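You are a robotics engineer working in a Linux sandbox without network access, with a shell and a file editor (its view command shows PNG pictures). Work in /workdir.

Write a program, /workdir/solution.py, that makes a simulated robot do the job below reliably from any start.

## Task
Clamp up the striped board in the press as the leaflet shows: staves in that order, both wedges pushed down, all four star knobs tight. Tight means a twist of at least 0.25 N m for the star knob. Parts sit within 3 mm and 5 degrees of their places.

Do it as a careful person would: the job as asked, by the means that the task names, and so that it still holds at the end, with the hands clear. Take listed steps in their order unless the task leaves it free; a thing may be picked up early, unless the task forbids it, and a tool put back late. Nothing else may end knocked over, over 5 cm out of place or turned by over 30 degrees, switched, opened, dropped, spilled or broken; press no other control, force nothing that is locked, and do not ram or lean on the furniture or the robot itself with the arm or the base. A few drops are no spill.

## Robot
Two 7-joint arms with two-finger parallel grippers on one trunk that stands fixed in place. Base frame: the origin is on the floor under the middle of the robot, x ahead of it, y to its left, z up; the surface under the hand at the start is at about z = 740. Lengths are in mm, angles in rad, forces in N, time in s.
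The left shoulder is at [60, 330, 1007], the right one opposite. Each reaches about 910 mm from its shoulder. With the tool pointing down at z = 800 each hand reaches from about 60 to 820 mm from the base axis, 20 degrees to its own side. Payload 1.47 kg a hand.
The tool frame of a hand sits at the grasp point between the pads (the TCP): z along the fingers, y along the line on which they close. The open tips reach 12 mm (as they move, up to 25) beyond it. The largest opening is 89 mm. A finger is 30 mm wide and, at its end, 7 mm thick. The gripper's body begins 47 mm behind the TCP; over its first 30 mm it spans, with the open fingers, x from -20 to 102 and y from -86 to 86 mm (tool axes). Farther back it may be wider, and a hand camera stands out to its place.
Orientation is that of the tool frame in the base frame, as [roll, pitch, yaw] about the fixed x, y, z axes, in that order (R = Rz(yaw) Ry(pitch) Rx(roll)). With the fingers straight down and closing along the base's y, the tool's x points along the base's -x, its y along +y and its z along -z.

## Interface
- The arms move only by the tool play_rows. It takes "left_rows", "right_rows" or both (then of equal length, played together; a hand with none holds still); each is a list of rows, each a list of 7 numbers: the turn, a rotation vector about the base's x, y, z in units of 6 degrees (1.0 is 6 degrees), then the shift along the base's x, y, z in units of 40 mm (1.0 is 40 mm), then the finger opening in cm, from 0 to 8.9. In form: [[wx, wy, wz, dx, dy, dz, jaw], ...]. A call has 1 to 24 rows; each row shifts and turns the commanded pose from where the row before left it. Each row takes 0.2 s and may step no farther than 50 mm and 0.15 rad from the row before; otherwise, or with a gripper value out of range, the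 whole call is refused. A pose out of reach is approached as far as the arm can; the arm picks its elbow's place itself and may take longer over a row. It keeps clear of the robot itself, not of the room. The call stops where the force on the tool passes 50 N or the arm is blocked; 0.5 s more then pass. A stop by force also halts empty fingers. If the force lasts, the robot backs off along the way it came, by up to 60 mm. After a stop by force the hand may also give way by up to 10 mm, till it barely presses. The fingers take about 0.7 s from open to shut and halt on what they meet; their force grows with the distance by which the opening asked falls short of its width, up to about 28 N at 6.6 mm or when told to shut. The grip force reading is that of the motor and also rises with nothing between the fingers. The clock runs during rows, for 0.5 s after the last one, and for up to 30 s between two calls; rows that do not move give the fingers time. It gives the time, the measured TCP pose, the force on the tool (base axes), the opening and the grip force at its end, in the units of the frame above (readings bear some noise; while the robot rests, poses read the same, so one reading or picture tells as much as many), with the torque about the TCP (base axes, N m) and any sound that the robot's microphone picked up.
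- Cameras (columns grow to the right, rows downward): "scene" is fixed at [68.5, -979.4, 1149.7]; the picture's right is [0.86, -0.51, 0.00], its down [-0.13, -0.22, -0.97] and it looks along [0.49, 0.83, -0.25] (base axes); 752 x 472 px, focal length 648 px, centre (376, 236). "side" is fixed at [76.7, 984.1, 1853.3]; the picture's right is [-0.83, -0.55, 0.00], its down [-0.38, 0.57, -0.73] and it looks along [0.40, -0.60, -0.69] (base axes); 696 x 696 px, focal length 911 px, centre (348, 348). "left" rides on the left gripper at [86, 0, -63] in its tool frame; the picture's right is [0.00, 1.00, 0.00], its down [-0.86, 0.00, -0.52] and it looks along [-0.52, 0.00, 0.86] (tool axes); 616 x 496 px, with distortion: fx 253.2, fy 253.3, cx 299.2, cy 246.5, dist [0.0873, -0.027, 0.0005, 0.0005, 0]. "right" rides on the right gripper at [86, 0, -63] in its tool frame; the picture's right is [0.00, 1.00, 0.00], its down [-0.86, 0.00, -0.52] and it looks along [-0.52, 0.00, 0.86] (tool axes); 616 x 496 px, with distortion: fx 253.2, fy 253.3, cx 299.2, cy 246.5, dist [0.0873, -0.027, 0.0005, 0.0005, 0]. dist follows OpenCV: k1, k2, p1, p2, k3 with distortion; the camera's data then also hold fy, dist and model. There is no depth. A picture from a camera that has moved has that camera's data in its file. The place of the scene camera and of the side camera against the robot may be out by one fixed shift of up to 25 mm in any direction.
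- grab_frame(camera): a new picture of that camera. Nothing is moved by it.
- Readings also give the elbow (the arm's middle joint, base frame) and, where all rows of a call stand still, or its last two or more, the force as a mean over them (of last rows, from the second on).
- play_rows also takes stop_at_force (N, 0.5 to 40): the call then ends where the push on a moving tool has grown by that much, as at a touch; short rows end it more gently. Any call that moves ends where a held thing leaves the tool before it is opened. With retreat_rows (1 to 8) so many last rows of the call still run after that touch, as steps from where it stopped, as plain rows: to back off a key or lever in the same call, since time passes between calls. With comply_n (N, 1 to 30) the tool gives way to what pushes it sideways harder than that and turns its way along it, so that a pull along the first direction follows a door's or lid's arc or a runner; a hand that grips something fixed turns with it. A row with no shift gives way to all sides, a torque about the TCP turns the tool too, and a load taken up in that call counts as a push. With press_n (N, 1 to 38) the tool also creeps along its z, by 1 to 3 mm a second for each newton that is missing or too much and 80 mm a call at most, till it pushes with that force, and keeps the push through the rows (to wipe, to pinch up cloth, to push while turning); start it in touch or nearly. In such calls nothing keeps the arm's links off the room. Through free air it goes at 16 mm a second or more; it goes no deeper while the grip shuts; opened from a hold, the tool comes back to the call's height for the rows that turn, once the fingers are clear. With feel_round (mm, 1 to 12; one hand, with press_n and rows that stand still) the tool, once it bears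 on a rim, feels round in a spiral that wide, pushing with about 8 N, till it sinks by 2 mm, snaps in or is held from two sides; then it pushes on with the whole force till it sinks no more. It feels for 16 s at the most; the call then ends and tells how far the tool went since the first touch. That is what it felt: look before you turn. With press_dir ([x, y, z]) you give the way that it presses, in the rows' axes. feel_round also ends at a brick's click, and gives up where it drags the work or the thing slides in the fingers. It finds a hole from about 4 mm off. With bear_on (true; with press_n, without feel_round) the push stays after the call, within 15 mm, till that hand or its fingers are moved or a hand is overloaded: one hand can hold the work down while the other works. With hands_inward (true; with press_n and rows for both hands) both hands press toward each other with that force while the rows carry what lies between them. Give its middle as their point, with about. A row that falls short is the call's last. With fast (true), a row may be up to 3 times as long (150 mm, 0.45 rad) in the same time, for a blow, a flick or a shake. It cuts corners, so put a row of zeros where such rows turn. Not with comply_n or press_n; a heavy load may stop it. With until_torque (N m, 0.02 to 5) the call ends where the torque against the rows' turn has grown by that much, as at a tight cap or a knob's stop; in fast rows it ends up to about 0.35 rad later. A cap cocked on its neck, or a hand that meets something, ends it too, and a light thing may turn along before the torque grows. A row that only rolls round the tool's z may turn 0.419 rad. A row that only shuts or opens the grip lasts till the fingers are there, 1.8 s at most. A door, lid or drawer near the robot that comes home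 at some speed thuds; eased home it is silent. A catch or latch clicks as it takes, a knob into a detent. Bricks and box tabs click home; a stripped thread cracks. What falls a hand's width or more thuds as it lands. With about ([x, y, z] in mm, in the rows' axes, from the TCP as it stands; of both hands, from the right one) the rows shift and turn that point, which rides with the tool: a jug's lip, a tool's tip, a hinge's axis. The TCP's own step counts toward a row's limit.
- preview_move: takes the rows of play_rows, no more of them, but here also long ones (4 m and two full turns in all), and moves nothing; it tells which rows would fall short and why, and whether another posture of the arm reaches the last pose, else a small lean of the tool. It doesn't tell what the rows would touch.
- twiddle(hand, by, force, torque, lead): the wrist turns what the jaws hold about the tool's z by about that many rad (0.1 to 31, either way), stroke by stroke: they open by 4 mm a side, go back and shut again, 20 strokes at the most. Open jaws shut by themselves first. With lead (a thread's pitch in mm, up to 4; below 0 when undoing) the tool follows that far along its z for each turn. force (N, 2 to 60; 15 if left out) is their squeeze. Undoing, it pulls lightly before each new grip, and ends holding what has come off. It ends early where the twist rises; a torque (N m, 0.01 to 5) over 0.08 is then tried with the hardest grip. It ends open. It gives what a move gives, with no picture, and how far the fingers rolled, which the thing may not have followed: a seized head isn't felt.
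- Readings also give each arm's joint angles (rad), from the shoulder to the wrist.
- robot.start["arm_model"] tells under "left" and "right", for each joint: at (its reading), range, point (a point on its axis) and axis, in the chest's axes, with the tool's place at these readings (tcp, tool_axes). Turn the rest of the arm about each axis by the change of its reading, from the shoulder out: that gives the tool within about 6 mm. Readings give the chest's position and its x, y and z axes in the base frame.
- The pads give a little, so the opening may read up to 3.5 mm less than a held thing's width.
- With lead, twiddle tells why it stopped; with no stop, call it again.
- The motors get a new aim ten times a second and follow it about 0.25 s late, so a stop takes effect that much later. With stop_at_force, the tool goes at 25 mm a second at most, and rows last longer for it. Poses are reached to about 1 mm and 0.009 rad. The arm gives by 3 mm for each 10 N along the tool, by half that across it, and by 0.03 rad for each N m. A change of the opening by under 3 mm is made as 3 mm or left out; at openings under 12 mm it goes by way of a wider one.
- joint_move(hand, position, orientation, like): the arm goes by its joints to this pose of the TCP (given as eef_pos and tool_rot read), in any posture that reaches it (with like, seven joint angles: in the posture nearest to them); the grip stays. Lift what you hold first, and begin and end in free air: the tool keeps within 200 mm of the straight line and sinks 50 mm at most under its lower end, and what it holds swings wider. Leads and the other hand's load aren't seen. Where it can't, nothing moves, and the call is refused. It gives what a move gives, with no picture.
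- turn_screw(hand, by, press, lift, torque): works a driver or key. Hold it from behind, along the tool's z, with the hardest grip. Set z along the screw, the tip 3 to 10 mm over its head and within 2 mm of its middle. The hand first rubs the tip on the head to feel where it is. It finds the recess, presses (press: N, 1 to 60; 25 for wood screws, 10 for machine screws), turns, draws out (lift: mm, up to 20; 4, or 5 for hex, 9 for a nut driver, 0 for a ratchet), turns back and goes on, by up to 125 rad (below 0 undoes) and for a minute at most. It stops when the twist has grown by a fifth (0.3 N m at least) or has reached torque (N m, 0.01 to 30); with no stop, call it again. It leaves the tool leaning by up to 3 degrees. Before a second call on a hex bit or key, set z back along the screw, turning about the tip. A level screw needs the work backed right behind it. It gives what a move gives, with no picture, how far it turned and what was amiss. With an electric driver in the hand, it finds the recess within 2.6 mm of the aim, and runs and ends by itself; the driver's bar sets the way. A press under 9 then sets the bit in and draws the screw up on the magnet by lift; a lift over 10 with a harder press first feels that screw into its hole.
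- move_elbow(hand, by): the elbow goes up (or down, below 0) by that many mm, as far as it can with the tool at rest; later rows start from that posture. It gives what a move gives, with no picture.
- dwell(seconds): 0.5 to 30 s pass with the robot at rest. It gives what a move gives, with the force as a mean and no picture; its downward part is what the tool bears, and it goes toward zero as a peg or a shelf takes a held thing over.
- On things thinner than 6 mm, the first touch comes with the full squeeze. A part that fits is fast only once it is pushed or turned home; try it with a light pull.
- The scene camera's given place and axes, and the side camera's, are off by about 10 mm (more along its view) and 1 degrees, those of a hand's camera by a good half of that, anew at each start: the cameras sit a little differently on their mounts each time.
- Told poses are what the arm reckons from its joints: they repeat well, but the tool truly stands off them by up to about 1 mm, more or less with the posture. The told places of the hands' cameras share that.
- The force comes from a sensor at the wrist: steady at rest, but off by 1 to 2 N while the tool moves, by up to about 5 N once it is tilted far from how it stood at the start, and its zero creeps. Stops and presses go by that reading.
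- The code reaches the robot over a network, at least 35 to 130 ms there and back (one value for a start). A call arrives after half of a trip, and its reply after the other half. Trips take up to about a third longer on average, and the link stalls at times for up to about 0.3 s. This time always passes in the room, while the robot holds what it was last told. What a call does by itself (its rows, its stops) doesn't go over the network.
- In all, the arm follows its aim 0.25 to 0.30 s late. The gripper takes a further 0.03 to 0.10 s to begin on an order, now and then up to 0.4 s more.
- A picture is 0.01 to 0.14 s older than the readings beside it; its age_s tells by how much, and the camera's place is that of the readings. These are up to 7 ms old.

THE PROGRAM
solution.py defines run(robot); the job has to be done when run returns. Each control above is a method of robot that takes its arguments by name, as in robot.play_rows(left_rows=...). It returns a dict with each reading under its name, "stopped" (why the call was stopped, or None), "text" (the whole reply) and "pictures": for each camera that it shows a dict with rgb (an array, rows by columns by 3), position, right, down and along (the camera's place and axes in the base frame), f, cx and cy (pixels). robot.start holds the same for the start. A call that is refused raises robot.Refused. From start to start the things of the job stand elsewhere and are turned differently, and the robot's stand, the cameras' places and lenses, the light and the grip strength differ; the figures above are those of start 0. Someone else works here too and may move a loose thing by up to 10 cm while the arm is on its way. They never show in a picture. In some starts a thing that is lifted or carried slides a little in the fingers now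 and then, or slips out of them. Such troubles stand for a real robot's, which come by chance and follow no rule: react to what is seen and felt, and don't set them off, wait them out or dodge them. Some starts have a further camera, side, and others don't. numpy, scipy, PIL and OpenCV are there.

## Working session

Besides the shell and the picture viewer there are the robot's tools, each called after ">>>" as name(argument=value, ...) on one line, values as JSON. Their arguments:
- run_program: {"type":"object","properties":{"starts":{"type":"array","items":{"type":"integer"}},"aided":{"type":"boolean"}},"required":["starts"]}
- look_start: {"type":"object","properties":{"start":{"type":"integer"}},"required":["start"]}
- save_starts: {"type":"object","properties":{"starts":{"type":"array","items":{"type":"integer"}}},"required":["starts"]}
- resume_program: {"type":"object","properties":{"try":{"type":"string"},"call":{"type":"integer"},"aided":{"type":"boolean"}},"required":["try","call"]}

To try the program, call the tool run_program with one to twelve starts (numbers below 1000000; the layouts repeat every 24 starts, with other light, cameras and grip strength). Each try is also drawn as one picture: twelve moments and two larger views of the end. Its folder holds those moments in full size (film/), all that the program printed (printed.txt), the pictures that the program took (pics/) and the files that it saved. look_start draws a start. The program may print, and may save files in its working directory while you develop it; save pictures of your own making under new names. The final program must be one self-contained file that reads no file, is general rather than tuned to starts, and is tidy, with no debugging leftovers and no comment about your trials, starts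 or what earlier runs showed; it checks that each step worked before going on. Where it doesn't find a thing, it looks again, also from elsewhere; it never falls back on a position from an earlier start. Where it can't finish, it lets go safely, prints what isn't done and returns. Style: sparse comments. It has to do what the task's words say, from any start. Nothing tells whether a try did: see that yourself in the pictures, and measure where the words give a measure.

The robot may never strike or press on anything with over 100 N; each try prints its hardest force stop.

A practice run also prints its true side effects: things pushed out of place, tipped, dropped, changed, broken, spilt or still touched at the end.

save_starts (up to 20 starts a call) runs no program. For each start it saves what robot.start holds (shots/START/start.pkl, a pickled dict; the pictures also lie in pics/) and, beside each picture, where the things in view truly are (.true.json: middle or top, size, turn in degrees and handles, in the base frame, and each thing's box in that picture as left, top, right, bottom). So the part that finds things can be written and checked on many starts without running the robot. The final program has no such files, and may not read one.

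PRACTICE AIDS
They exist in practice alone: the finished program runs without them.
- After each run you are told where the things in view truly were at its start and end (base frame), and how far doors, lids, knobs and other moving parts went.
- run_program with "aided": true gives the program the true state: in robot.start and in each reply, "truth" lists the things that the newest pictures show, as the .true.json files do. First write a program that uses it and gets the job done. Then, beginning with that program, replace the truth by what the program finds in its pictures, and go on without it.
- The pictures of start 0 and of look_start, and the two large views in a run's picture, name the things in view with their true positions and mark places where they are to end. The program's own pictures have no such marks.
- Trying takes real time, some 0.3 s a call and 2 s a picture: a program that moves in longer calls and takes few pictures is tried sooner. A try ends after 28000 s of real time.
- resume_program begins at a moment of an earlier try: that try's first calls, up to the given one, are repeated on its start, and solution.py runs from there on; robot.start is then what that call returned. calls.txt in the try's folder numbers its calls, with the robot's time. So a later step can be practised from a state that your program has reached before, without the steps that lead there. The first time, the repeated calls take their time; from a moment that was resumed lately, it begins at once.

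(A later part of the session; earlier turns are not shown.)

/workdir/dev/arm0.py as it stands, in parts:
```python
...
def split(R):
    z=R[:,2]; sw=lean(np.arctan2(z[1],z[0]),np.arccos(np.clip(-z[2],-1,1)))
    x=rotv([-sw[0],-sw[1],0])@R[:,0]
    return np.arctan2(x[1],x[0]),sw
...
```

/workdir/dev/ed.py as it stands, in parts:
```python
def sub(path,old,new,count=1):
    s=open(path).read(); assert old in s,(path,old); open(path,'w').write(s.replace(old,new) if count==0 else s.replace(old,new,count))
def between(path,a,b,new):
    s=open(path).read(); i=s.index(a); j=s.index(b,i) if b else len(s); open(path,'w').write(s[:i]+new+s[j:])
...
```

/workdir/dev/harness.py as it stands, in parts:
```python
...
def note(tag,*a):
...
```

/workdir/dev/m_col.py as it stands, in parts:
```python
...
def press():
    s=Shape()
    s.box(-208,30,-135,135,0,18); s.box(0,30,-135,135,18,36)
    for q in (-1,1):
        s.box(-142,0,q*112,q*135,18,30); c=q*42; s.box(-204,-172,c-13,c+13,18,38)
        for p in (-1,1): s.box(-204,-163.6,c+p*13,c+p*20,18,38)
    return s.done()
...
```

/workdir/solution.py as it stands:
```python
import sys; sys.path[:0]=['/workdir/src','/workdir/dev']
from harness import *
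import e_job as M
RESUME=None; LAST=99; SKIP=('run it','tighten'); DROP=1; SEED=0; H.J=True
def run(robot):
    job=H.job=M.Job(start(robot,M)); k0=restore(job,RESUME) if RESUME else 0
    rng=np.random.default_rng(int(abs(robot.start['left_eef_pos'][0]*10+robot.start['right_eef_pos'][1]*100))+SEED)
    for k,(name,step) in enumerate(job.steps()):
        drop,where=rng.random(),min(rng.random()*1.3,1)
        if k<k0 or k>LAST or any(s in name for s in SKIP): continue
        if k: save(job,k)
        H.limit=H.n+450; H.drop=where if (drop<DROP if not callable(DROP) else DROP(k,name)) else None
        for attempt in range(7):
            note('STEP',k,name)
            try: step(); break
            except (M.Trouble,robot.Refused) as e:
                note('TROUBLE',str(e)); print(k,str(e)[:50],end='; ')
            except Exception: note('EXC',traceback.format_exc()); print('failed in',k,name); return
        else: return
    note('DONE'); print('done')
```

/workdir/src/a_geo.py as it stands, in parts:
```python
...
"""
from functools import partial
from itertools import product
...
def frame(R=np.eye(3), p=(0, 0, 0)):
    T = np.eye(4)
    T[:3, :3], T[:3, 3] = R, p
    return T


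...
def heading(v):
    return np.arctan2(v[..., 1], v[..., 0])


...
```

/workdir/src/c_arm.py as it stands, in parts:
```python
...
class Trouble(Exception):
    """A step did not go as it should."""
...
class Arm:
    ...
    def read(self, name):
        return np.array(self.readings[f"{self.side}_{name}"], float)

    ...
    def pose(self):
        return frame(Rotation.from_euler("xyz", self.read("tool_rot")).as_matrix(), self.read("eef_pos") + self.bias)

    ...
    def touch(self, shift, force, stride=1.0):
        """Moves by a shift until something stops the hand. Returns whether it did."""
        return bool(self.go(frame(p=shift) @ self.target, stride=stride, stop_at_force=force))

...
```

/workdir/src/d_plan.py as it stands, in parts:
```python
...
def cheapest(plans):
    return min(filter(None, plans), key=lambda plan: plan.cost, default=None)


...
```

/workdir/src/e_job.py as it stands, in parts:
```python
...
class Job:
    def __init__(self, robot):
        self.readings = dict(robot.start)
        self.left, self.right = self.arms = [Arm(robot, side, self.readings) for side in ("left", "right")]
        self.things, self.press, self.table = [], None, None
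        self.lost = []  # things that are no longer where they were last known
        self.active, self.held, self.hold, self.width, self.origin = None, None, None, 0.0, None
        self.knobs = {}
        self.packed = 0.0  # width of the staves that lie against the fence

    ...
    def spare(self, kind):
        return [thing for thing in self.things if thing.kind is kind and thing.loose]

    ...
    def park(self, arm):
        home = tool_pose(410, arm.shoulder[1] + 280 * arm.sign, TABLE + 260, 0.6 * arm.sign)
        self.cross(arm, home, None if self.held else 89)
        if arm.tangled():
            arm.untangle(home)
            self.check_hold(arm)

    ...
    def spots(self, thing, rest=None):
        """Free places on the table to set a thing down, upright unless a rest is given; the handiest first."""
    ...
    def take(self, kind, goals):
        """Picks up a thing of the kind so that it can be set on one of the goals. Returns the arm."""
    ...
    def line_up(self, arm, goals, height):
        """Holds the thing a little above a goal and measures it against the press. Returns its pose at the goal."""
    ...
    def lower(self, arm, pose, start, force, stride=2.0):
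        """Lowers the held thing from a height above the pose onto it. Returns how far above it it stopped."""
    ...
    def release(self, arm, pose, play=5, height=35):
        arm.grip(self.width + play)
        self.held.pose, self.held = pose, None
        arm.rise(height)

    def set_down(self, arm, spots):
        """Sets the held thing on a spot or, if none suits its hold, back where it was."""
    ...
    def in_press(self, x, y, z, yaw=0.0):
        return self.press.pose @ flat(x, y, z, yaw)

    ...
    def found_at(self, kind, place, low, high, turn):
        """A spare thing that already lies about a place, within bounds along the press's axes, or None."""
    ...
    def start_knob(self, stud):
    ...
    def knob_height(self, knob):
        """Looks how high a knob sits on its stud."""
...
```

```bash
cd /workdir; sed -n 371,700p src/e_job.py; cat dev/harness.py; cat lg.sh sm.sh dev/ed.py dev/load.py
```

```text
            arm.touch(shift, 10, 5)
            arm.go(frame(p=-4 * shift / norm(shift)) @ arm.target)
            arm.rise(50)
            thing.pose = offset @ pose

    def measure_hold(self, view):
        """Sees how the held thing sits in the fingers."""
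        kind, axes = self.held.kind, view.tool[:3, :3]
        pose = view.tool @ inv(self.hold)
        guesses = [pose @ flat(0, 0, 0, yaw) for yaw in rad(np.array((0, 15, 30, 45)))] if kind is KNOB else [pose]
        level = pose[:3, :3] if kind is KNOB else flat(0, 0, 0, heading(axes[:, 1]) - pi / 2)[:3, :3]
        steady = judge(kind, guesses, [view], [], sigma=(2, 2, 0, 0, 0, 20) if kind is KNOB else (2, 0.5, 0, 0, 0, 0.5),
                       axes=level, reaches=(7, 5, 3, 2))
        slid = judge(kind, guesses, [view], [], sigma=(4, 0.5, 4, 0.5, 8, 0.5), axes=axes, reaches=(14, 10, 7, 5, 3, 2))
        merit, fitted = slid if slid[0] > steady[0] + (0.17 if kind in (WEDGE, KNOB) else 0.03) else steady
        note("hold", steady[0], inv(pose) @ steady[1], slid[0], inv(pose) @ slid[1], "slid" if fitted is slid[1] else "")
        if merit > 0.4:
            self.held.pose, self.hold = fitted, inv(fitted) @ view.tool

    def way_to_put(self, goals):
        return best_put(self.active, self.held.kind, self.hold[None], np.array([self.width]), np.zeros(1), goals, self.others())

    def line_up(self, arm, goals, height):
        """Holds the thing a little above a goal and measures it against the press. Returns its pose at the goal."""
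        for _ in range(4):
            best = self.way_to_put(goals)
            if best is None:
                raise Trouble(f"the {self.held.kind.name} cannot be set in its place as it is held")
            goal = best[2]
            hover = arm.within_reach(raised(goal @ self.hold, height))
            self.travel(arm, hover)
            view = arm.look()
            before = self.hold
            self.measure_hold(view)
            press, support, amount = refit(PRESS, self.press.pose, [view], self.others(self.press) + [self.held],
                                           sigma=(1, 1, 0, 0, 0, 0.4), reaches=(6, 4, 3, 2))
            note("local press", support, amount, inv(self.press.pose) @ press)
            note("view", view, self)
            if self.held.kind is KNOB:
                goal = goal @ flat(0, 0, 0, heading((before @ inv(self.hold))[:3, 0]))
            shift, turn = difference(raised(goal @ self.hold, height), hover)
            if shift < 8 and turn < 0.06:
                near = norm((goal[:3, 3] - apply(press, (-90, 0, 0)))[:2]) < 160
                return press @ inv(self.press.pose) @ goal if near and support > 0.4 and amount > 30 else goal
        raise Trouble(f"the {self.held.kind.name} keeps sliding in the fingers")

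    def lower(self, arm, pose, start, force, stride=2.0):
        """Lowers the held thing from a height above the pose onto it. Returns how far above it it stopped."""
        tool = pose @ self.hold
        arm.settle(raised(tool, start))
        self.check_hold(arm)
        arm.go(tool, stride=stride, stop_at_force=force)
        self.check_hold(arm)
        note("lower", arm.pose[:3, 3] - tool[:3, 3])
        return arm.pose[2, 3] - tool[2, 3]

    def release(self, arm, pose, play=5, height=35):
        arm.grip(self.width + play)
        self.held.pose, self.held = pose, None
        arm.rise(height)

    def set_down(self, arm, spots):
        """Sets the held thing on a spot or, if none suits its hold, back where it was."""
        spots = spots + [(self.origin, 50)]
        pose = self.line_up(arm, [(raised(pose, rise), cost + rise) for pose, cost in spots for rise in (0, 3, 8)], 60)
        pose[2, 3] = min((spot for spot, _ in spots), key=lambda spot: difference(spot, pose)[0])[2, 3]
        self.move(arm, raised(pose @ self.hold, 30))
        self.lower(arm, raised(pose, -2), 26, 3, stride=2.5)
        self.release(arm, pose, 18, 50)

    # ------------------------------------------------------------ steps

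    def in_press(self, x, y, z, yaw=0.0):
        return self.press.pose @ flat(x, y, z, yaw)

    def off_place(self, thing, place):
        """How a thing lies against its place: shifts along the press's axes, and the turn."""
        return (thing.at - place[:3, 3]) @ self.press.pose[:3, :3], thing.kind.apart(thing.pose, place)[1]

    def found_at(self, kind, place, low, high, turn):
        """A spare thing that already lies about a place, within bounds along the press's axes, or None."""
        if not self.held:
            self.recover()
            for thing in self.spare(kind):
                shift, angle = self.off_place(thing, place)
                if (low < shift).all() and (shift < high).all() and angle < turn:
                    return thing

    def confirm(self, thing, place, most=3.5):
        """Looks whether a thing sits in its place."""
        view, others = self.active.look(), self.others(thing)
        there, _ = judge(thing.kind, [place], [view], others, sigma=(0.3, 0.3, 0, 0, 0, 0.2), reaches=(4, 3, 2))
        merit, thing.pose = judge(thing.kind, [place], [view], others, sigma=(3, 3, 3, 3, 3, 3))
        shift, turn = self.off_place(thing, place)
        note("confirm", thing.kind.name, there, merit, shift, turn)
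        note("view", view, self)
        if there < max(merit - 0.08, 0.5) and (merit < 0.45 or norm(shift) > most or turn > 0.08):
            self.lose(thing)
            raise Trouble(f"the {thing.kind.name} is not in its place")
        thing.pose, thing.loose = place, False

    def lay_stave(self, kind):
        width = 2 * kind.half[1]
        place = self.in_press(-self.packed - width / 2, 0, BED + 11, pi / 2)
        stave = self.found_at(kind, place, (self.packed + width - 125, -5, -3.5), (4, 5, 3.5), 0.2)
        if not stave:
            gaps = [gap for gap in (11, 13, 18, 28, 40, 55, 70, 85) if self.packed + gap + width < 159.5]
            goals = [(frame(p=-gap * self.press.pose[:3, 0]) @ place, gap / 40) for gap in gaps]
            arm = self.take(kind, goals)
            stave, pose = self.held, self.line_up(arm, goals, 36)
            for side in (0, 1.8, -1.8, 3.6, -3.6):
                if self.lower(arm, pose @ flat(side, 0, 0), 26 if side == 0 else 16, 3) < 3:
                    break
            else:
                arm.rise(25)
                raise Trouble("the stave came down on something")
            self.release(arm, pose, 3.5)
        self.push_home(stave, place)
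        self.confirm(stave, place)
        self.packed += width

    def push_home(self, stave, place):
        """Pushes a stave along the bed until it lies against the fence or the stave before it."""
        half, others = stave.kind.half[1], self.others(stave)
        x0, x1 = (apply(inv(self.press.pose), T[:3, 3])[0] - half - 45 * abs(T[:3, 0] @ self.press.pose[:3, 0]) for T in (stave.pose, place))
        choices = []
        for arm in self.arms:
            for opening, opening_cost in ((60, 0), (0, 1.5)):
                for tilt in TILTS[:7]:
                    tip = finger_reach(opening)
                    front, low = tip * np.sin(tilt) + 15 * np.cos(tilt), tip * np.cos(tilt) + 15 * np.sin(tilt)
                    start, end = (self.press.pose @ tool_pose(x - front, 0, BED + 3.5 + low, 0, tilt) for x in (x0 - 5, x1))
                    cost = strain(arm, end) + crowding([start], opening, others)[0] + 6 * tilt + opening_cost + 4 * (arm is not self.active)
                    choices.append((cost, arm, opening, start, end))
        cost, arm, opening, start, end = min(choices, key=lambda choice: choice[0])
        if not np.isfinite(cost):
            raise Trouble("the stave cannot be pushed home")
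        self.use(arm)
        self.travel(arm, raised(start, 34), opening)
        self.descend(arm, start)
        ahead = self.press.pose[:3, 0]
        if not arm.go(frame(p=-4 * ahead) @ end, stride=5, stop_at_force=8):
            arm.touch(9 * ahead, 7)
        note("pushed", (end[:3, 3] - arm.pose[:3, 3]) @ ahead, arm.read("contact_force"))
        arm.go(frame(p=-4 * ahead) @ arm.pose)
        stave.pose = place
        arm.rise(60)

    def set_wedge(self, slot):
        place = self.in_press(-self.packed - 16, slot, BED + 25)
        wedge = self.found_at(WEDGE, place, (-4, -3, -3), (3, 3, 10), 0.1)
        if wedge:
            wedge.pose, wedge.loose = place, False
            return
        arm = self.take(WEDGE, [(place, 0)])
        wedge, (ahead, across, up) = self.held, self.press.pose[:3, :3].T
        pose = self.line_up(arm, [(place, 0)], 36)
        # Between the slots there is room to feel for the last stave with the wedge's foot.
        self.move(arm, pose @ flat(-9, -slot, 36) @ self.hold)
        if arm.touch(-22 * up, 4, 4) or not arm.touch(20 * ahead, 4):
            arm.rise(25)
            raise Trouble("the wedge did not find the last stave")
        pose = pose @ flat((arm.pose @ inv(self.hold) - pose)[:3, 3] @ ahead, 0, 0)
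        note("felt", inv(place) @ pose)
        self.move(arm, pose @ flat(-3, -slot, 32) @ self.hold, pose @ flat(-2, 0, 30) @ self.hold, stride=15)
        for side in (0, 1.2, -1.2, 2.4, -2.4):
            if self.lower(arm, pose @ flat(-1.5, side, 12), 15, 4, stride=1.5) < 3.5:
                break
            arm.rise(6)
        else:
            raise Trouble("the wedge did not go into its slot")
        arm.go(pose @ flat(0, side, -2) @ self.hold, stride=1.5, stop_at_force=8)
        note("wedge", arm.pose[:3, 3] - (pose @ self.hold)[:3, 3])
        self.release(arm, place, 12, 55)
        self.confirm(wedge, place, 6)

    def press_down(self, wedge):
        choices = []
        for arm in self.arms:
            for tilt in TILTS[:5]:
                low = 24.5 * np.cos(tilt) + 15 * np.sin(tilt)
                back = (15 * np.cos(tilt) - 24.5 * np.sin(tilt) - 3) * (tilt > 0)
                tool = wedge.pose @ tool_pose(3 + back, 0, 25 + low, 0, tilt)
                choices.append((strain(arm, tool) + 30 * tilt + 2 * (arm is not self.active), arm, tool))
        _, arm, tool = min(choices, key=lambda choice: choice[0])
        self.use(arm)
        self.travel(arm, raised(tool, 25), 0)
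        arm.settle(raised(tool, 22))
        arm.go(raised(tool, -6), stride=2.5, stop_at_force=3)
        note("touch", arm.pose[2, 3] - tool[2, 3], arm.read("contact_force"))
        zero = arm.read("contact_force")[2]
        pressed = arm.go(raised(tool, -24), stride=1.1, stop_at_force=30) or arm.read("contact_force")[2] - zero > 18
        height = arm.pose[2, 3] - tool[2, 3]
        note("pressed", height, arm.read("contact_force"))
        arm.sync()
        arm.rise(30)
        if not pressed or height > 3:
            raise Trouble("the wedge is not down")

    def lay_bar(self, y):
        place = self.in_press(BAR_X, y, BED + 33)
        bar, goals = self.found_at(BAR, place, (-3, -3, -3), (3, 3, 3), 0.09), [(place, 0)]
        if bar:
            bar.pose, bar.loose = place, False
            return
        arm = self.take(BAR, goals)
        bar = self.held
        pose = self.line_up(arm, goals, 50)
        for dx, dy in AROUND:
            if self.lower(arm, frame(p=(dx, dy, 0)) @ pose, 43, 4) < 3:
                break
            arm.go(raised(pose @ self.hold, 45), stride=5)
        else:
            raise Trouble("the bar did not go over the studs")
        self.release(arm, place, 12, 60)
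        self.confirm(bar, place)

    def start_knob(self, stud):
        goals = [(self.in_press(*stud, STUD_TOP + 11), 0)]
        arm = self.take(KNOB, goals)
        knob, pose = self.held, self.line_up(arm, goals, 14)
        for dx, dy in AROUND:
            if self.lower(arm, frame(p=(dx, dy, -10)) @ pose, 15, 4, stride=1.2) < 6:
                break
        else:
            raise Trouble("the knob did not go onto its stud")
        note("started", inv(self.press.pose) @ knob.pose)
        self.release(arm, self.in_press(*stud, THREAD_TOP), 12, 45)
        self.knob_height(knob)
        knob.loose, self.knobs[stud] = False, knob

    def knob_height(self, knob):
        """Looks how high a knob sits on its stud."""
        view = self.active.look()
        guesses = [knob.pose @ flat(0, 0, 0, yaw) for yaw in rad(np.array((0, 15, 30, 45)))]
        merit, pose = judge(KNOB, guesses, [view], self.others(knob), sigma=(0.4, 0.4, 5, 0, 0, 20))
        note("knob", merit, inv(self.press.pose) @ pose, knob.at[2] - TABLE)
        note("view", view, self)
        if merit < 0.4:
            self.lose(knob)
            raise Trouble("the knob is not on its stud")
        return pose[2, 3] - TABLE

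    def arc(self, knob):
        """The longest clockwise stroke round a knob: the arm, its first tool pose and the angle."""
        yaws, best = rad(np.arange(175, -176, -5)), (-np.inf,)
        for arm in self.arms:
            base = flat(*knob.at, arm.bearing(knob.pose))
            for tilt in TILTS[:8]:
                hold = grasp(KNOB, np.array([0, 0, 1.0]), np.array([0, -1.0, 0]), tilt, 14 + 6 * np.sin(tilt))
                tools = np.array([base @ flat(0, 0, 0, yaw) @ hold for yaw in yaws])
                ok = arm.reaches(tools) & (clearance(tools, hand_shape(46), self.others(knob)) > 1.5)
                for a, b in np.flatnonzero(np.diff(np.r_[0, ok, 0])).reshape(-1, 2):
                    worth = np.log(b - a) - 1.5 * tilt + 0.2 * (arm is self.active)
                    best = max(best, (worth, arm, tools[a], yaws[a] - yaws[b - 1]), key=lambda choice: choice[0])
        if best[0] < 1:
            raise Trouble("there is no room to turn the knob")
        return best[1:]

    def stroke(self, arm, knob, span, torque):
        """Grips a knob and turns it by the span, or until it takes the torque. Returns the angle and the torque."""
        zero, start, yaw = arm.read("wrist_torque")[2], arm.target, arm.aim[3]
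        arm.grip(0)
        if not 30 < arm.gap < 42:
            arm.grip(50)
            raise Trouble("the fingers did not close on the knob")
        angles = np.linspace(0, span, int(span / 0.27) + 2)[1:]
        path = [raised(swung(start, knob.at, -angle), -PITCH * angle / 2 / pi) for angle in angles]
        free = knob.at[2] - TABLE - PITCH * span / 2 / pi > THREAD_SEAT + 0.5
        stopped = arm.go(*path, turn=0.3 if free else 0.1, fast=bool(free), until_torque=0.6 * torque + 0.1 * free)
        twist = arm.read("wrist_torque")[2] - zero
        for _ in range(20 if stopped else 0):
            if twist > torque or yaw - arm.aim[3] > span:
                break
            arm.go(swung(arm.target, knob.at, -0.035))
            twist = arm.read("wrist_torque")[2] - zero
        angle = yaw - arm.aim[3]
        arm.grip(50)
        return angle, twist

    def screw(self, stud, torque, height=THREAD_SEAT - 4):
        """Turns a knob clockwise until it takes the torque or is down to the height."""
        knob = self.knobs[stud]
        arm, tool, span = self.arc(knob)
        note("arc", arm.side, span, tool)
        self.use(arm)
        self.travel(arm, raised(tool, 40), 50)
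        self.descend(arm, tool)
        while True:
            left = (knob.at[2] - TABLE - height) / PITCH * 2 * pi
            angle, twist = self.stroke(arm, knob, min(span, max(left, 0.3)), torque)
            tool, knob.pose = (raised(T, -PITCH * angle / 2 / pi) for T in (tool, knob.pose))
            note("stroke", angle, twist, knob.at[2] - TABLE)
            if twist > torque or left - angle < 0.3:
                break
            arm.go(*[swung(tool, knob.at, -a) for a in np.linspace(angle, 0, int(angle / 0.38) + 2)[1:]], turn=0.42, fast=True)
            arm.sync()
            arm.go(tool)
        arm.rise(45)
        seen = self.knob_height(knob)
        if twist < torque and height < THREAD_SEAT or seen > max(height, THREAD_SEAT) + 2.7:
            knob.pose[2, 3] = TABLE + max(seen, THREAD_SEAT)
            raise Trouble("the knob did not go down its thread")

    def steps(self):
        yield "find the press and the parts", self.survey
        for n, name in enumerate(ORDER):
            yield f"lay stave {n + 1} ({name})", partial(self.lay_stave, STAVES[name])
        for slot in SLOTS:
            yield "set a wedge", partial(self.set_wedge, slot)
        yield "push the wedges down", lambda: [self.press_down(t) for t in self.things * 2 if t.kind is WEDGE]
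        for y in BAR_Y:
            yield "lay a bar", partial(self.lay_bar, y)
        for y in BAR_Y:
            # One knob alone would lever the bar up, so both come down before either is tightened.
            back, front = ((x, y) for x in STUD_X)
            yield "put on a front knob", partial(self.start_knob, front)
            yield "run it down", partial(self.screw, front, SNUG, THREAD_SEAT + 1.1)
            yield "put on a back knob", partial(self.start_knob, back)
            yield "run it down", partial(self.screw, back, SNUG)
            yield "tighten the front knob", partial(self.screw, front, TIGHT)
            yield "tighten the back knob", partial(self.screw, back, TIGHT)
        yield "clear the hands", lambda: self.park(self.active)
import sys,os,glob,pickle,builtins,time,json,traceback,cv2,numpy as np
from scipy.spatial.transform import Rotation
import warnings; warnings.filterwarnings('ignore',message='Gimbal')
np.set_printoptions(precision=1,suppress=True,linewidth=220)
class H: drop=None; job=None; limit=1e9; J=False; f=None; t=0; n=0; truth={}; nview=0; M=None
def fmt(a):
    if isinstance(a,np.ndarray) and a.shape==(4,4):
        if a[2,2]<-0.2 and a[2,3]>700:
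            y,s=H.M.yaw_and_swing(a); return '<%.1f %.1f %.1f y%.1f t%.1f>'%(*a[:3,3],np.degrees(y),np.degrees(np.linalg.norm(s)))
        return '<%.1f %.1f %.1f | %.1f %.1f %.1f>'%(*a[:3,3],*Rotation.from_matrix(a[:3,:3]).as_euler('xyz',degrees=True))
    if isinstance(a,(float,np.floating)): return '%.2f'%a
    return str(a)
def note(tag,*a):
    if H.f is None: return
    if tag=='view':
        v,job=a; im=cv2.resize(v.image.clip(0,255).astype(np.uint8)[...,::-1],None,fx=1.5,fy=1.5,interpolation=cv2.INTER_CUBIC)
        for t in job.things:
            X,uv,_,_=H.M.edge_points(t.kind.shape,v,np.linalg.inv(v.pose)@t.pose,[o for o in job.things if o is not t])
            for p in uv: cv2.circle(im,(int(((p[0]+.5)*1.5-.5)*16),int(((p[1]+.5)*1.5-.5)*16)),12,(255,0,255),-1,cv2.LINE_AA,4)
        cv2.imwrite('v%04d.jpg'%H.n,im); a=('v%04d.jpg'%H.n,)
    print('%4d %6.1f'%(H.n,H.t),tag,*map(fmt,a),file=H.f,flush=True)
builtins.note=note
class Proxy:
    def __init__(s,r): s.r=r; s.start=r.start; s.Refused=r.Refused
    def __getattr__(s,name):
        def call(**kw):
            if H.n>H.limit: raise RuntimeError('step too long')
            key=[k for k in kw if 'rows' in k]
            if H.drop is not None and name=='play_rows' and H.job.held and len(kw[key[0]])>=6 and 'stop_at_force' not in kw:
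                rows=kw[key[0]]; k=int(H.drop*len(rows)); H.drop=None
                k=min(k,22); rows=[r[:6]+[8.9 if i>=k else r[6]] for i,r in enumerate((rows+[[0]*7]*2)[:k+2])]
                note('FORCED DROP',k); s.r.play_rows(**{key[0]:rows}); H.n+=1
                r=dict(call(**{key[0]:[[0]*7]})); r['stopped']='held thing left the tool'; return r
            r=getattr(s.r,name)(**kw); H.n+=1; H.t=r.get('time_s',H.t)
            for t in r.get('truth') or []: pass
            if name=='grab_frame':
                H.truth=r.get('truth') or []; print('%4d %6.1f   . grab'%(H.n,H.t),kw['camera'],file=H.f,flush=True)
                p=r['pictures'][kw['camera']]; pickle.dump(({k:v for k,v in p.items() if k!='rgb'},H.last,H.truth),open('g%04d.pkl'%H.n,'wb')); cv2.imwrite('g%04d.png'%H.n,p['rgb'][...,::-1])
            else:
                H.last={k:v for k,v in r.items() if k not in('pictures','text','truth')}
                h='left' if 'left_rows' in kw or kw.get('hand')=='left' else 'right'; T=np.eye(4); T[:3,:3]=Rotation.from_euler('xyz',r[h+'_tool_rot']).as_matrix(); T[:3,3]=r[h+'_eef_pos']
                extra=[l for l in r['text'].split('\n') if any(w in l for w in('sound','heard','short','microphone'))]
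                print('%4d %6.1f   .'%(H.n,H.t),h[0],len(kw.get(h+'_rows',[])),fmt(T),'F',np.array(r[h+'_contact_force']),'T %.2f %.2f %.2f'%tuple(r[h+'_wrist_torque']),'g',r[h+'_finger_gap'],'J'+','.join('%.1f'%q for q in r[h+'_joint angles']) if H.J else '',{k:v for k,v in kw.items() if 'rows' not in k} or '',r['stopped'] or '',*extra,file=H.f,flush=True)
            return r
        return call
def save(job,k):
    names={t.kind:t.kind.name for t in job.things}
    pickle.dump(dict(things=[(t.kind.name,t.pose,t.loose) for t in job.things],table=job.table,packed=job.packed,knobs={s:job.things.index(t) for s,t in job.knobs.items()},eyes=[vars(a.eye) for a in job.arms],aims=[(a.aim,a.opening) for a in job.arms],bias=[a.bias for a in job.arms],active=job.active and job.active.side,n=H.n,k=k),open('state%02d.pkl'%k,'wb'))
def restore(job,path):
    M=H.M; s=pickle.load(open(path,'rb')); K={k.name:k for k in [*M.STOCK,M.HOLDER,M.PRESS,M.LEAFLET]}
    for n,p,l in s['things']: job.things.append(M.Thing(K[n],p)); job.things[-1].loose=l
    job.press=job.things[0]; job.table=s['table']; job.packed=s['packed']; job.knobs={k:job.things[i] for k,i in s.get('knobs',{}).items()}; H.n=s['n']
    for a,e,(aim,o) in zip(job.arms,s['eyes'],s['aims']): vars(a.eye).update(e); a.aim=aim; a.opening=o
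    for a,b in zip(job.arms,s.get('bias',[])): a.bias=b
    job.active={'left':job.left,'right':job.right}.get(s['active']); return s['k']
def start(robot,M):
    H.M=M; H.f=open('log.txt','w'); return Proxy(robot)
#!/bin/bash
# usage: lg.sh run from to
awk -v a=$2 -v b=$3 '$1+0>=a && $1+0<=b' /workdir/runs/$1/log.txt | grep -v -e ' grab ' -e ' view ' | sed -e "s/stopped in row \([0-9]*\) ([a-z]* hand): the/STOP\1/" -e "s/force on the tool changed by as much as was asked/force/" -e "s/; the commanded pose is now the measured one//" -e "s/stop_at_force/saf/" -e 's/  */ /g' | cut -c1-190
#!/bin/bash
# usage: sm.sh runprefix width lines : events of each run
for d in /workdir/runs/$1*; do echo "== $(basename $d) $(tail -1 $d/log.txt | cut -c1-40)"; grep -e TROUBLE -e ' EXC' -e Error -e ' located' -e ' shove' $d/log.txt | grep -v 'slipped out' | sed 's/  */ /g' | cut -c1-${2:-130} | head -${3:-12}; done
def sub(path,old,new,count=1):
    s=open(path).read(); assert old in s,(path,old); open(path,'w').write(s.replace(old,new) if count==0 else s.replace(old,new,count))
def between(path,a,b,new):
    s=open(path).read(); i=s.index(a); j=s.index(b,i) if b else len(s); open(path,'w').write(s[:i]+new+s[j:])
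G,V,A,P,J=['/workdir/src/'+n+'.py' for n in('a_geo','b_vis','c_arm','d_plan','e_job')]
from off import *
from harness import *
import e_job as M
from e_job import *
H.M=M
class Fake:
    start=pickle.load(open('/workdir/shots/0/start.pkl','rb'))
def rundir(run): return sorted(glob.glob(f'/workdir/runs/{run}*'))[0] if '/' not in run else run
def world(run,k):
    job=M.Job(Fake); restore(job,f'{rundir(run)}/state{k:02d}.pkl'); return job
def view(run,n,job):
    d=rundir(run); p,r,truth=pickle.load(open(f'{d}/g{n:04d}.pkl','rb')); p['rgb']=cv2.imread(f'{d}/g{n:04d}.png')[...,::-1].copy()
    h=min(('left','right'),key=lambda h:norm(np.array(p['position'])-r[h+'_eef_pos']))
    v=View(p,getattr(job,h).eye,frame(Rotation.from_euler('xyz',r[h+'_tool_rot']).as_matrix(),r[h+'_eef_pos']+getattr(job,h).bias),r[h+'_finger_gap']); v.truth=truth; v.hand=h; v.rgb=p['rgb']; return v
def shots(run): return sorted(int(f[-8:-4]) for f in glob.glob(rundir(run)+'/g*.pkl'))
```

```bash
cd /workdir; cat dev/t_det.py dev/t_plan.py dev/t_right.py; ls runs | tail -20
```

```text
from load import *
def truth_things(V):
    th={}
    for v in V:
        for t in v.truth: th[t['name'],tuple(t['centre'])]=t
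    return th
for r in sys.argv[1:]:
    j=world(r,1); V=[view(r,n,j) for n in shots(r)[:10]]; j.things=[t for t in j.things if not t.loose]; t0=time.time()
    got=[]; builtins.note=lambda tag,*a: got.append(a)
    j.find_missing(V); T=truth_things(V); print(r,len(j.things),'%.1fs'%(time.time()-t0))
    print('  ',' '.join('%s%.2f/%.2f/%.0f'%(n[:2],m,c,min([norm(np.array(k[1])-p[:3,3]) for k in T if n in k[0]],default=-1)) for n,m,p,c in got))
from load import *
import plans
H.f=None
def layout(s):
    job=M.Job(Fake); px=780 if s==14 else 730; py=plans.PY[s]
    job.press=Thing(PRESS,flat(px,py,TABLE)); job.things=[job.press,Thing(LEAFLET,flat(px+85,py,TABLE))]; job.table=(GRID_X>245)&(abs(GRID_Y-py)<620)
    K={'wal':STAVES['walnut'],'ash':STAVES['ash'],'pad':STAVES['padauk'],'blu':BAR,'yel':WEDGE,'sta':KNOB}
    for t in plans.things(s):
        k=K.get(t['name'][:3])
        if k and abs(t['centre'][1])<760:
            a=rad(t['yaw'])+(pi/2 if k is WEDGE or (k is not KNOB and t['size'][1]>t['size'][0]) else 0); job.things.append(Thing(k,flat(*t['centre'],a)))
    L=job.things[1]; L.pose=flat(px+125,py,TABLE)
    while min(clearance([raised(t.pose,20)],t.kind.shape,[L])[0] for t in job.things[2:] if t.at[1]>py)<15 and L.at[1]>py-120: L.pose[1,3]-=10
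    kn=job.spare(KNOB); c=np.mean([t.at for t in kn],0); d=min((t.at-kn[0].at for t in kn[1:]),key=norm); a=wrap(heading(d),pi/2)
    job.things.append(Thing(HOLDER,flat(c[0],c[1],750,a)@flat(-47,0,0)))
    return job
if __name__=='__main__':
  for s in map(int,sys.argv[1:]):
    job=layout(s); print('L',s,len(job.things))
    def do(kind,goals,place):
        for i in range(4):
            t0=time.time(); p=job.choose(job.spare(kind),goals) if job.spare(kind) else None
            if p:
                job.active=p.arm; t=p.thing
                if not p.final or p.cost>9: print('  ',kind.name,p.arm.side,p.final,'%.1f'%p.cost,fmt(p.tool),p.opening,'' if p.final else fmt(p.goals[0][0])[:14],'%.1fs'%(time.time()-t0))
                break
            w,q=job.room_plans(job.spare(kind)); ways=[w] if w else []
            if q: print('   MOVE',q.thing.kind.name,q.thing.at,'%.1fs'%(time.time()-t0)); q.thing.pose=q.goals[0][0]; continue
            if not ways:
                print('  ',kind.name,'NONE',[t.at for t in job.spare(kind)])
                if not job.spare(kind): return
                t=job.spare(kind)[0]; break
            c,arm,t,o,st,sh,pose=min(ways,key=lambda w:w[0]); print('   SHOVE',kind.name,'%.1f'%c,t.at[:2],o,fmt(st),sh[:2],'turn %.0f'%np.degrees(difference(pose,t.pose)[1]),'%.1fs'%(time.time()-t0)); t.pose=pose
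        t.pose=place; t.loose=False; return t
    for n in M.ORDER:
        kind=M.STAVES[n]; w=2*kind.half[1]
        goals=[(job.in_press(-job.packed-g-w/2,0,29,pi/2),g/40) for g in (11,13,18,28,40,55,70,85) if job.packed+g+w<159.5]
        do(kind,goals,job.in_press(-job.packed-w/2,0,29,pi/2)); job.packed+=w
    for s in M.SLOTS: P=job.in_press(-162,s,43); do(M.WEDGE,[(P,0)],P)
    for s in M.BAR_Y: P=job.in_press(-83,s,51); do(M.BAR,[(P,0)],P)
    out=[]
    for x,y in ((-181,-95),(15,-95),(-181,95),(15,95)):
        P=job.in_press(x,y,88); t=do(M.KNOB,[(P,0)],job.in_press(x,y,74))
        if t: a,T,sp=job.arc(t); out.append('%s %.0f t%.0f'%(a.side[0],np.degrees(sp),np.degrees(np.arccos(-T[2,2]))))
    print('   arcs',out)
from t_plan import *
rng=np.random.default_rng(int(sys.argv[1]))
R={'side':rotv((pi/2,0,0)),'face':rotv((0,pi/2,0)),'slope':rotv((0,-rad(78.7),0)),'down':rotv((pi,0,0)),'lean':rotv((0,pi/4,0))}
for kind,rest in [(STAVES['walnut'],'side'),(STAVES['ash'],'side'),(BAR,'side'),(WEDGE,'face'),(WEDGE,'slope'),(WEDGE,'side'),(WEDGE,'down'),(KNOB,'lean'),(KNOB,'face'),(KNOB,'down')]:
  for rep in range(2):
    job=layout(int(rng.integers(24))); t=job.spare(kind)[0]
    if not kind.long:
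        for o in job.things[2:]:
            if o.kind in STAVES.values(): job.things.remove(o)
    while True:
        t.pose=flat(rng.uniform(400,720),rng.uniform(-350,450),0,rng.uniform(-pi,pi))@kind.on_table(R[rest])
        if clearance([raised(t.pose,35)],kind.shape,job.others(t))[0]>12 and min(clearance([flat(0,0,h)@t.pose],kind.shape,job.others(t))[0] for h in(17,20))>2: break
    s='%s %s %s:'%(kind.name,rest,t.at[:2].round())
    for i in range(4):
        if not t.toppled: break
        t0=time.time(); p=job.righting(t)
        if not p: s+=' NONE'; break
        b=best_put(p.arm,kind,p.hold[None],np.array([p.width]),np.zeros(1),p.goals,job.others(t))
        s+=' %s %s>%s %.0fs'%(p.arm.side[0],fmt(p.tool).split(' ',2)[2][:-1],fmt(b[2]@p.hold) if (b[2]@p.hold)[2,2]<-.3 else fmt(b[2]@p.hold).replace(' | ',' E'),time.time()-t0); t.pose=b[2]
    print(re.sub(r'(\d)\.\d',r'\1',s))
010_start5
011_start16
011_start2
011_start21
011_start5
012_start16
012_start21
013_start16
014_start16
015_start16
016_start48
016_start51
016_start53
016_start58
016_start60
016_start61
016_start63
016_start65
017_start58
017_start60
```

```bash
cd /workdir/dev; (timeout 550 python t_det.py 016_start48 016_start51 016_start53 016_start58 016_start60 016_start61 016_start63 016_start65 2>&1 | head -40) & (timeout 550 python t_plan.py $(seq 0 23) > /workdir/tmp/plan.txt 2>&1); wait; cut -c1-130 /workdir/tmp/plan.txt | grep -v arcs | head -120
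```

```text
016_start48 18 6.5s
   ho0.72/0.52/5 wa0.94/0.87/1 wa0.90/0.84/1 wa0.87/0.77/1 as0.86/0.87/1 as0.83/0.76/1 pa0.93/0.85/1 pa0.78/0.86/1 ba0.94/0.95/0 ba0.91/0.90/0 we0.96/0.89/1 we0.87/0.85/1 kn0.83/0.64/1 kn0.80/0.59/0 kn0.79/0.47/0 kn0.67/0.54/0
016_start51 18 6.4s
   ho0.76/0.60/5 wa0.94/0.90/0 wa0.93/0.86/0 wa0.75/0.84/1 as0.96/0.91/0 as0.93/0.85/1 pa0.95/0.88/0 pa0.91/0.82/1 ba0.93/0.83/1 ba0.87/0.93/1 we0.93/0.91/1 we0.88/0.91/1 kn0.82/0.58/1 kn0.81/0.52/0 kn0.79/0.60/3 kn0.71/0.58/1
016_start53 18 7.5s
   ho0.70/0.61/5 wa0.94/0.87/1 wa0.93/0.88/1 wa0.92/0.87/0 as0.94/0.90/1 as0.92/0.90/0 pa0.94/0.85/1 pa0.84/0.89/1 ba0.98/0.96/0 ba0.97/0.95/1 we0.92/0.94/0 we0.90/0.92/0 kn0.82/0.61/0 kn0.81/0.58/1 kn0.71/0.60/1 kn0.63/0.56/3
016_start58 18 7.3s
   ho0.74/0.67/5 wa0.92/0.89/1 wa0.89/0.90/2 wa0.88/0.89/3 as0.94/0.89/1 as0.92/0.89/1 pa0.93/0.88/2 pa0.80/0.89/1 ba0.76/0.76/3 ba0.74/0.88/0 we0.93/0.86/1 we0.70/0.79/2 kn0.81/0.54/0 kn0.79/0.54/1 kn0.78/0.51/2 kn0.76/0.50/1
016_start60 18 7.5s
   ho0.85/0.67/5 wa0.92/0.88/1 wa0.90/0.80/1 wa0.81/0.85/1 as0.95/0.90/1 as0.95/0.90/1 pa0.90/0.86/1 pa0.80/0.87/1 ba0.98/0.96/1 ba0.94/0.95/0 we0.84/0.85/1 we0.83/0.87/1 kn0.80/0.59/2 kn0.80/0.53/1 kn0.78/0.51/1 kn0.77/0.50/1
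016_start61 18 7.4s
   ho0.73/0.65/5 wa0.92/0.84/2 wa0.88/0.83/0 wa0.84/0.88/1 as0.86/0.86/1 as0.70/0.62/0 pa0.92/0.86/1 pa0.87/0.86/1 ba0.97/0.93/1 ba0.81/0.85/1 we0.89/0.92/1 we0.88/0.84/1 kn0.82/0.58/1 kn0.80/0.55/1 kn0.78/0.53/1 kn0.66/0.54/1
016_start63 18 7.8s
   ho0.67/0.54/5 wa0.91/0.85/0 wa0.90/0.86/0 wa0.78/0.87/1 as0.95/0.88/0 as0.84/0.91/0 pa0.94/0.88/1 pa0.90/0.87/1 ba0.98/0.96/1 ba0.79/0.82/1 we0.96/0.92/0 we0.85/0.90/0 kn0.82/0.58/1 kn0.82/0.59/1 kn0.68/0.58/1 kn0.66/0.44/1
016_start65 18 8.1s
   ho0.85/0.57/5 wa0.88/0.84/1 wa0.87/0.87/1 wa0.86/0.80/1 as0.95/0.90/1 as0.93/0.91/1 pa0.93/0.88/1 pa0.85/0.82/1 ba0.98/0.94/0 ba0.79/0.85/1 we0.90/0.92/1 we0.85/0.88/1 kn0.81/0.52/1 kn0.80/0.53/2 kn0.79/0.52/2 kn0.77/0.48/2
L 0 18
   SHOVE ash 7.5 [863. 462.] 60 <897.8 462.6 771.6 y1.0 t55.0> [-124.    -2.2] turn 0 5.5s
L 1 18
   wedge NONE [array([ 914., -245.,  765.])]
L 2 18
L 3 18
   SHOVE ash 13.7 [886. 529.] 0 <906.4 444.2 771.6 y-10.0 t55.0> [-122.1   21.5] turn 42 2.7s
   MOVE bar [645. -89. 751.] 0.4s
   wedge NONE [array([ 862., -166.,  765.]), array([ 868., -259.,  765.])]
   wedge NONE [array([ 868., -259.,  765.])]
L 4 18
   SHOVE ash 3.2 [780. 416.] 60 <812.5 424.1 773.1 y14.0 t16.0> [-33.   -8.2] turn 0 5.6s
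   wedge right False 13.7 <837.0 -257.9 796.8 y-46.0 t40.0> 46.0 <430.0 90.0 76 0.2s
L 5 18
   SHOVE ash 6.3 [793. 372.] 0 <813.7 455.7 773.9 y8.0 t25.0> [-73.3 -10.3] turn 27 4.0s
L 6 18
   SHOVE ash 3.9 [809. 313.] 60 <841.0 310.2 773.9 y-5.0 t25.0> [-73.7   6.4] turn 0 6.4s
   wedge right False 11.7 <835.2 -234.1 797.0 y-34.0 t35.0> 46.0 <430.0 -60.0 7 0.2s
L 7 18
   SHOVE ash 6.0 [857. 372.] 60 <887.1 379.5 773.2 y14.0 t45.0> [-120.3  -30. ] turn 0 5.9s
   wedge right False 7.3 <547.0 -432.0 793.0 y-19.0 t0.0> 46.0 <430.0 30.0 76 0.2s
L 8 18
L 9 18
   ash left False 26.4 <860.7 395.0 778.4 y-48.0 t50.0> 52.0 <340.0 0.0 751 1.2s
   wedge right False 7.3 <679.0 -213.0 793.0 y18.0 t0.0> 46.0 <430.0 30.0 76 0.2s
L 10 18
   SHOVE walnut 11.4 [900. 337.] 60 <925.8 338.8 774.6 y4.0 t55.0> [-153.6  -10.7] turn 0 4.1s
L 11 18
L 12 18
   SHOVE walnut 9.3 [622. 154.] 0 <742.9 158.2 779.2 y2.0 t45.0> [-74.   -2.6] turn 0 4.4s
   walnut right False 18.9 <492.1 149.5 769.0 y-178.0 t0.0> 40.0 <430.0 60.0 75 2.5s
L 13 18
   SHOVE ash 4.8 [821. 435.] 60 <852.3 432.8 774.0 y-4.0 t35.0> [-93.8   6.6] turn 0 7.2s
   SHOVE bar 10.7 [ 850. -305.] 0 <878.2 -386.0 773.2 y-2.0 t45.0> [-74.    2.6] turn 27 4.8s
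L 14 18
   wedge right False 14.7 <889.5 -261.0 796.8 y25.0 t40.0> 46.0 <370.0 90.0 76 0.2s
L 15 18
   SHOVE padauk 13.6 [814. 381.] 0 <781.0 461.0 779.2 y-0.0 t45.0> [94.  0.] turn 34 3.4s
   wedge NONE [array([ 841., -369.,  765.])]
L 16 18
   walnut right True 9.0 <615.8 -485.2 781.2 y5.0 t20.0> 40.0  0.2s
   MOVE bar [ 630. -189.  751.] 0.3s
   wedge NONE [array([ 812., -168.,  765.])]
L 17 18
   SHOVE ash 7.8 [843. 421.] 0 <828.7 505.7 774.0 y31.0 t35.0> [-46.3 -27.8] turn 20 4.6s
L 18 18
   walnut right True 9.0 <534.8 -405.8 781.2 y-6.0 t20.0> 40.0  0.2s
   wedge right False 10.6 <843.9 -278.2 797.1 y-25.0 t30.0> 46.0 <430.0 90.0 76 0.3s
   wedge NONE [array([ 879., -206.,  765.])]
L 19 18
   SHOVE ash 10.1 [878. 474.] 60 <912.7 471.0 771.6 y-5.0 t55.0> [-153.4   13.4] turn 0 4.4s
L 20 18
   SHOVE ash 4.7 [815. 466.] 60 <842.7 480.7 774.0 y28.0 t35.0> [-65.3 -34.7] turn 0 6.7s
L 21 18
L 22 18
L 23 18
   SHOVE ash 6.1 [838. 470.] 60 <868.1 462.5 773.2 y-14.0 t45.0> [-120.3   30. ] turn 0 6.2s
```

```bash
cd /workdir/dev; python - <<'E'
from ed import *
sub('t_plan.py',"            if p:\n                job.active","            if not p and kind is WEDGE and job.spare(kind):\n                p=cheapest(map(job.lifting_out,job.spare(kind))); print('   LIFT',p and p.thing.pose[:2,3],p and np.degrees(heading(p.thing.pose[:3,0])).round(),p and p.width)\n            if p:\n                job.active")
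E
timeout 550 python t_plan.py 1 3 15 16 18 2>&1 | cut -c1-150 | head -50 & timeout 550 python t_right.py 1 > ../tmp/r.txt 2>&1; wait; cut -c1-200 ../tmp/r.txt | head -30
```

```text
L 1 18
   LIFT [ 914. -245.] -119.0 39.712812921102035
   wedge right False 25.5 <906.3 -245.1 786.0 y1.0 t40.0> 60.0 <430.0 60.0 76 0.2s
   arcs ['r 270 t0', 'r 110 t12', 'r 270 t0', 'l 270 t0']
L 3 18
   SHOVE ash 13.7 [886. 529.] 0 <906.4 444.2 771.6 y-10.0 t55.0> [-122.1   21.5] turn 42 2.8s
   LIFT [ 868. -259.] 97.0 35.681404360396996
   wedge right False 16.6 <866.1 -259.6 786.3 y17.0 t40.0> 56.0 <430.0 60.0 76 0.4s
   LIFT [ 862. -166.] 128.0 35.681404360396996
   wedge right False 20.7 <860.7 -167.5 786.3 y48.0 t40.0> 56.0 <430.0 60.0 76 0.2s
   arcs ['r 270 t0', 'l 120 t12', 'l 270 t0', 'l 270 t0']
L 15 18
   SHOVE padauk 13.6 [814. 381.] 0 <781.0 461.0 779.2 y-0.0 t45.0> [94.  0.] turn 34 3.5s
   LIFT [ 841. -369.] -115.0 33.49726748528319
   wedge right False 14.6 <839.5 -370.5 786.5 y45.0 t40.0> 54.0 <430.0 60.0 76 0.2s
   arcs ['r 270 t0', 'r 100 t20', 'l 270 t0', 'l 270 t0']
L 16 18
   walnut right True 9.0 <615.8 -485.2 781.2 y5.0 t20.0> 40.0  0.2s
   LIFT [ 812. -168.] -102.0 35.681404360396975
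   wedge right False 14.5 <811.4 -168.0 786.0 y-2.0 t20.0> 56.0 <370.0 30.0 76 0.3s
   arcs ['r 270 t0', 'r 110 t12', 'r 270 t0', 'l 270 t0']
L 18 18
   walnut right True 9.0 <534.8 -405.8 781.2 y-6.0 t20.0> 40.0  0.2s
   wedge right False 10.6 <843.9 -278.2 797.1 y-25.0 t30.0> 46.0 <430.0 90.0 76 0.2s
   LIFT [ 879. -206.] 93.0 35.68140436039698
   wedge right False 16.9 <877.1 -206.4 786.3 y13.0 t40.0> 56.0 <430.0 90.0 76 0.2s
   arcs ['r 270 t0', 'r 100 t20', 'l 270 t0', 'l 270 t0']
walnut side [437. 149.]: r 773 y99 t20><460 65 854 y90 t70> 0s r 855 y0 t70><397 214 773 y120 t20> 0s
walnut side [482. 261.]: l 773 y-108 t20><435 -30 854 y0 t70> 0s l 855 y-90 t70><460 54 773 y-90 t20> 0s
ash side [446. 224.]: r 781 y-80 t20><460 33 855 y90 t70> 0s r 855 y0 t70><367 -145 773 y120 t20> 0s
ash side [ 443. -313.]: r 781 y62 t20><460 63 855 y90 t70> 0s r 855 y0 t70><460 65 773 y90 t20> 0s
bar side [ 492. -272.]: r 781 y-93 t20><430 93 860 y90 t70> 0s r 860 y0 t70><585 -120 773 y-0 t20> 0s
bar side [469. -18.]: r 781 y-13 t20><460 3 860 y90 t70> 0s r 860 y0 t70><395 2 773 y150 t20> 0s
wedge face [ 501. -333.]: r 776 y117 t20><409 60 769 y0 t70> 0s
wedge face [ 420. -276.]: l 770 y-13 t70><417 52 773 y-150 t20> 0s
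wedge slope [ 508. -244.]: l 771 y-40 t58><449 120 774 y0 t20> 0s
wedge slope [509. 350.]: l 774 y-29 t33><400 110 781 y90 t45> 0s
wedge side [436.  23.]: l 773 y-56 t45><430 81 781 y90 t45> 0s
wedge side [658. 279.]: l 773 y59 t20><400 -128 780 y-90 t70> 0s
wedge down [421. 422.]: r 798 y52 t70><446 60 772 y-60 t20> 1s r 781 y120 t20><374 120 770 y0 t70> 0s
wedge down [ 421. -217.]: l 798 y-80 t70><346 6 772 y-135 t20> 1s r 776 y45 t20><349 60 769 y0 t70> 0s
knob lean [584. 423.]: l 779 y-15 t20><425 -11 773 y70 t25> 0s
knob lean [528. 408.]: l 779 y53 t20><425 18 773 y70 t25> 0s
knob face [ 421. -308.]: r 777 y-103 t20><426 102 767 y80 t70> 0s
knob face [444. 437.]: NONE
knob down [419. 162.]: r 765 y16 t70><442 -67 772 y-30 t20> 4s r 777 y150 t20><413 173 767 y20 t70> 0s
knob down [ 422. -286.]: l 765 y-52 t70><377 77 772 y-60 t20> 3s r 784 y120 t20><406 141 767 y20 t70> 0s
```

```bash
cd /workdir/dev; cp -r ../src ../tmp/src_bak3; cat > e7.py <<'E'
from ed import *
between(J,"    def start_knob(self, stud):","    def knob_height",'''    def start_knob(self, stud):
        place = self.in_press(*stud, THREAD_TOP)
        knob = self.found_at(KNOB, place, (-2.5, -2.5, -10), (2.5, 2.5, 3), 0.2)
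        if not knob:
            goals = [(self.in_press(*stud, STUD_TOP + 11), 0)]
            arm = self.take(KNOB, goals)
            knob, pose = self.held, self.line_up(arm, goals, 14)
            for dx, dy in AROUND:
                if self.lower(arm, frame(p=(dx, dy, -10)) @ pose, 15, 4, stride=1.2) < 6:
                    break
            else:
                raise Trouble("the knob did not go onto its stud")
            note("started", inv(self.press.pose) @ knob.pose)
            self.release(arm, place, 12, 45)
            self.knob_height(knob)
        knob.pose = self.in_press(*stud, np.clip(knob.at[2] - TABLE, THREAD_SEAT, THREAD_TOP))
        knob.loose, self.knobs[stud] = False, knob

''')
sub(J,"        knob = self.knobs[stud]\n","        if self.knobs[stud] not in self.things:\n            self.start_knob(stud)\n        knob = self.knobs[stud]\n")
sub(J,'''        yield "clear the hands", lambda: self.park(self.active)
''','''        yield "clear the hands", lambda: self.park(self.active)

    def let_go(self):
        """Sets down whatever is held and takes the hand away."""
        arm = self.active
        if self.held:
            with suppress(*self.troubles):
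                self.set_down(arm, self.spots(self.held)[:80])
        with suppress(*self.troubles):
            if self.held:
                arm.touch((0, 0, TABLE - self.held.at[2]), 3, 5)
                self.release(arm, self.held.pose, 12, 60)
            if arm:
                self.park(arm)

    def attempt(self, name, step):
        for _ in range(7):
            try:
                step()
                return True
            except self.troubles as trouble:
                print(f"{name}: {trouble}")
        return False


def run(robot):
    job = Job(robot)
    steps = list(job.steps())
    for n, (name, step) in enumerate(steps):
        if not job.attempt(name, step):
            job.let_go()
            print("Not done:", "; ".join(name for name, _ in steps[n:]))
            return
    print("The board is clamped up.")
''')
sub(J,"        self.readings = dict(robot.start)\n","        self.readings, self.troubles = dict(robot.start), (Trouble, robot.Refused)\n")
sub(G,"from functools import partial","from contextlib import suppress\nfrom functools import partial")
E
python e7.py
cat > /workdir/build.py <<'E'
import re,sys
out=[]
for n in ('a_geo','b_vis','c_arm','d_plan','e_job'):
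    s=open(f'/workdir/src/{n}.py').read()
    s=re.sub(r'^from \w_\w+ import \*\n','',s,flags=re.M)
    s=re.sub(r'^ *note\(.*\n','',s,flags=re.M)
    out.append(s.rstrip('\n')+'\n')
text='\n\n'.join(out)
assert 'note(' not in text
compile(text,'solution.py','exec')
open(sys.argv[1] if len(sys.argv)>1 else '/workdir/solution.py','w').write(text); print(len(text.split('\n')),'lines')
E
cd /workdir; python build.py; python -m pyflakes solution.py 2>&1 | head; python -c "import solution"
```

```text
1834 lines
python3.13: No module named pyflakes
```

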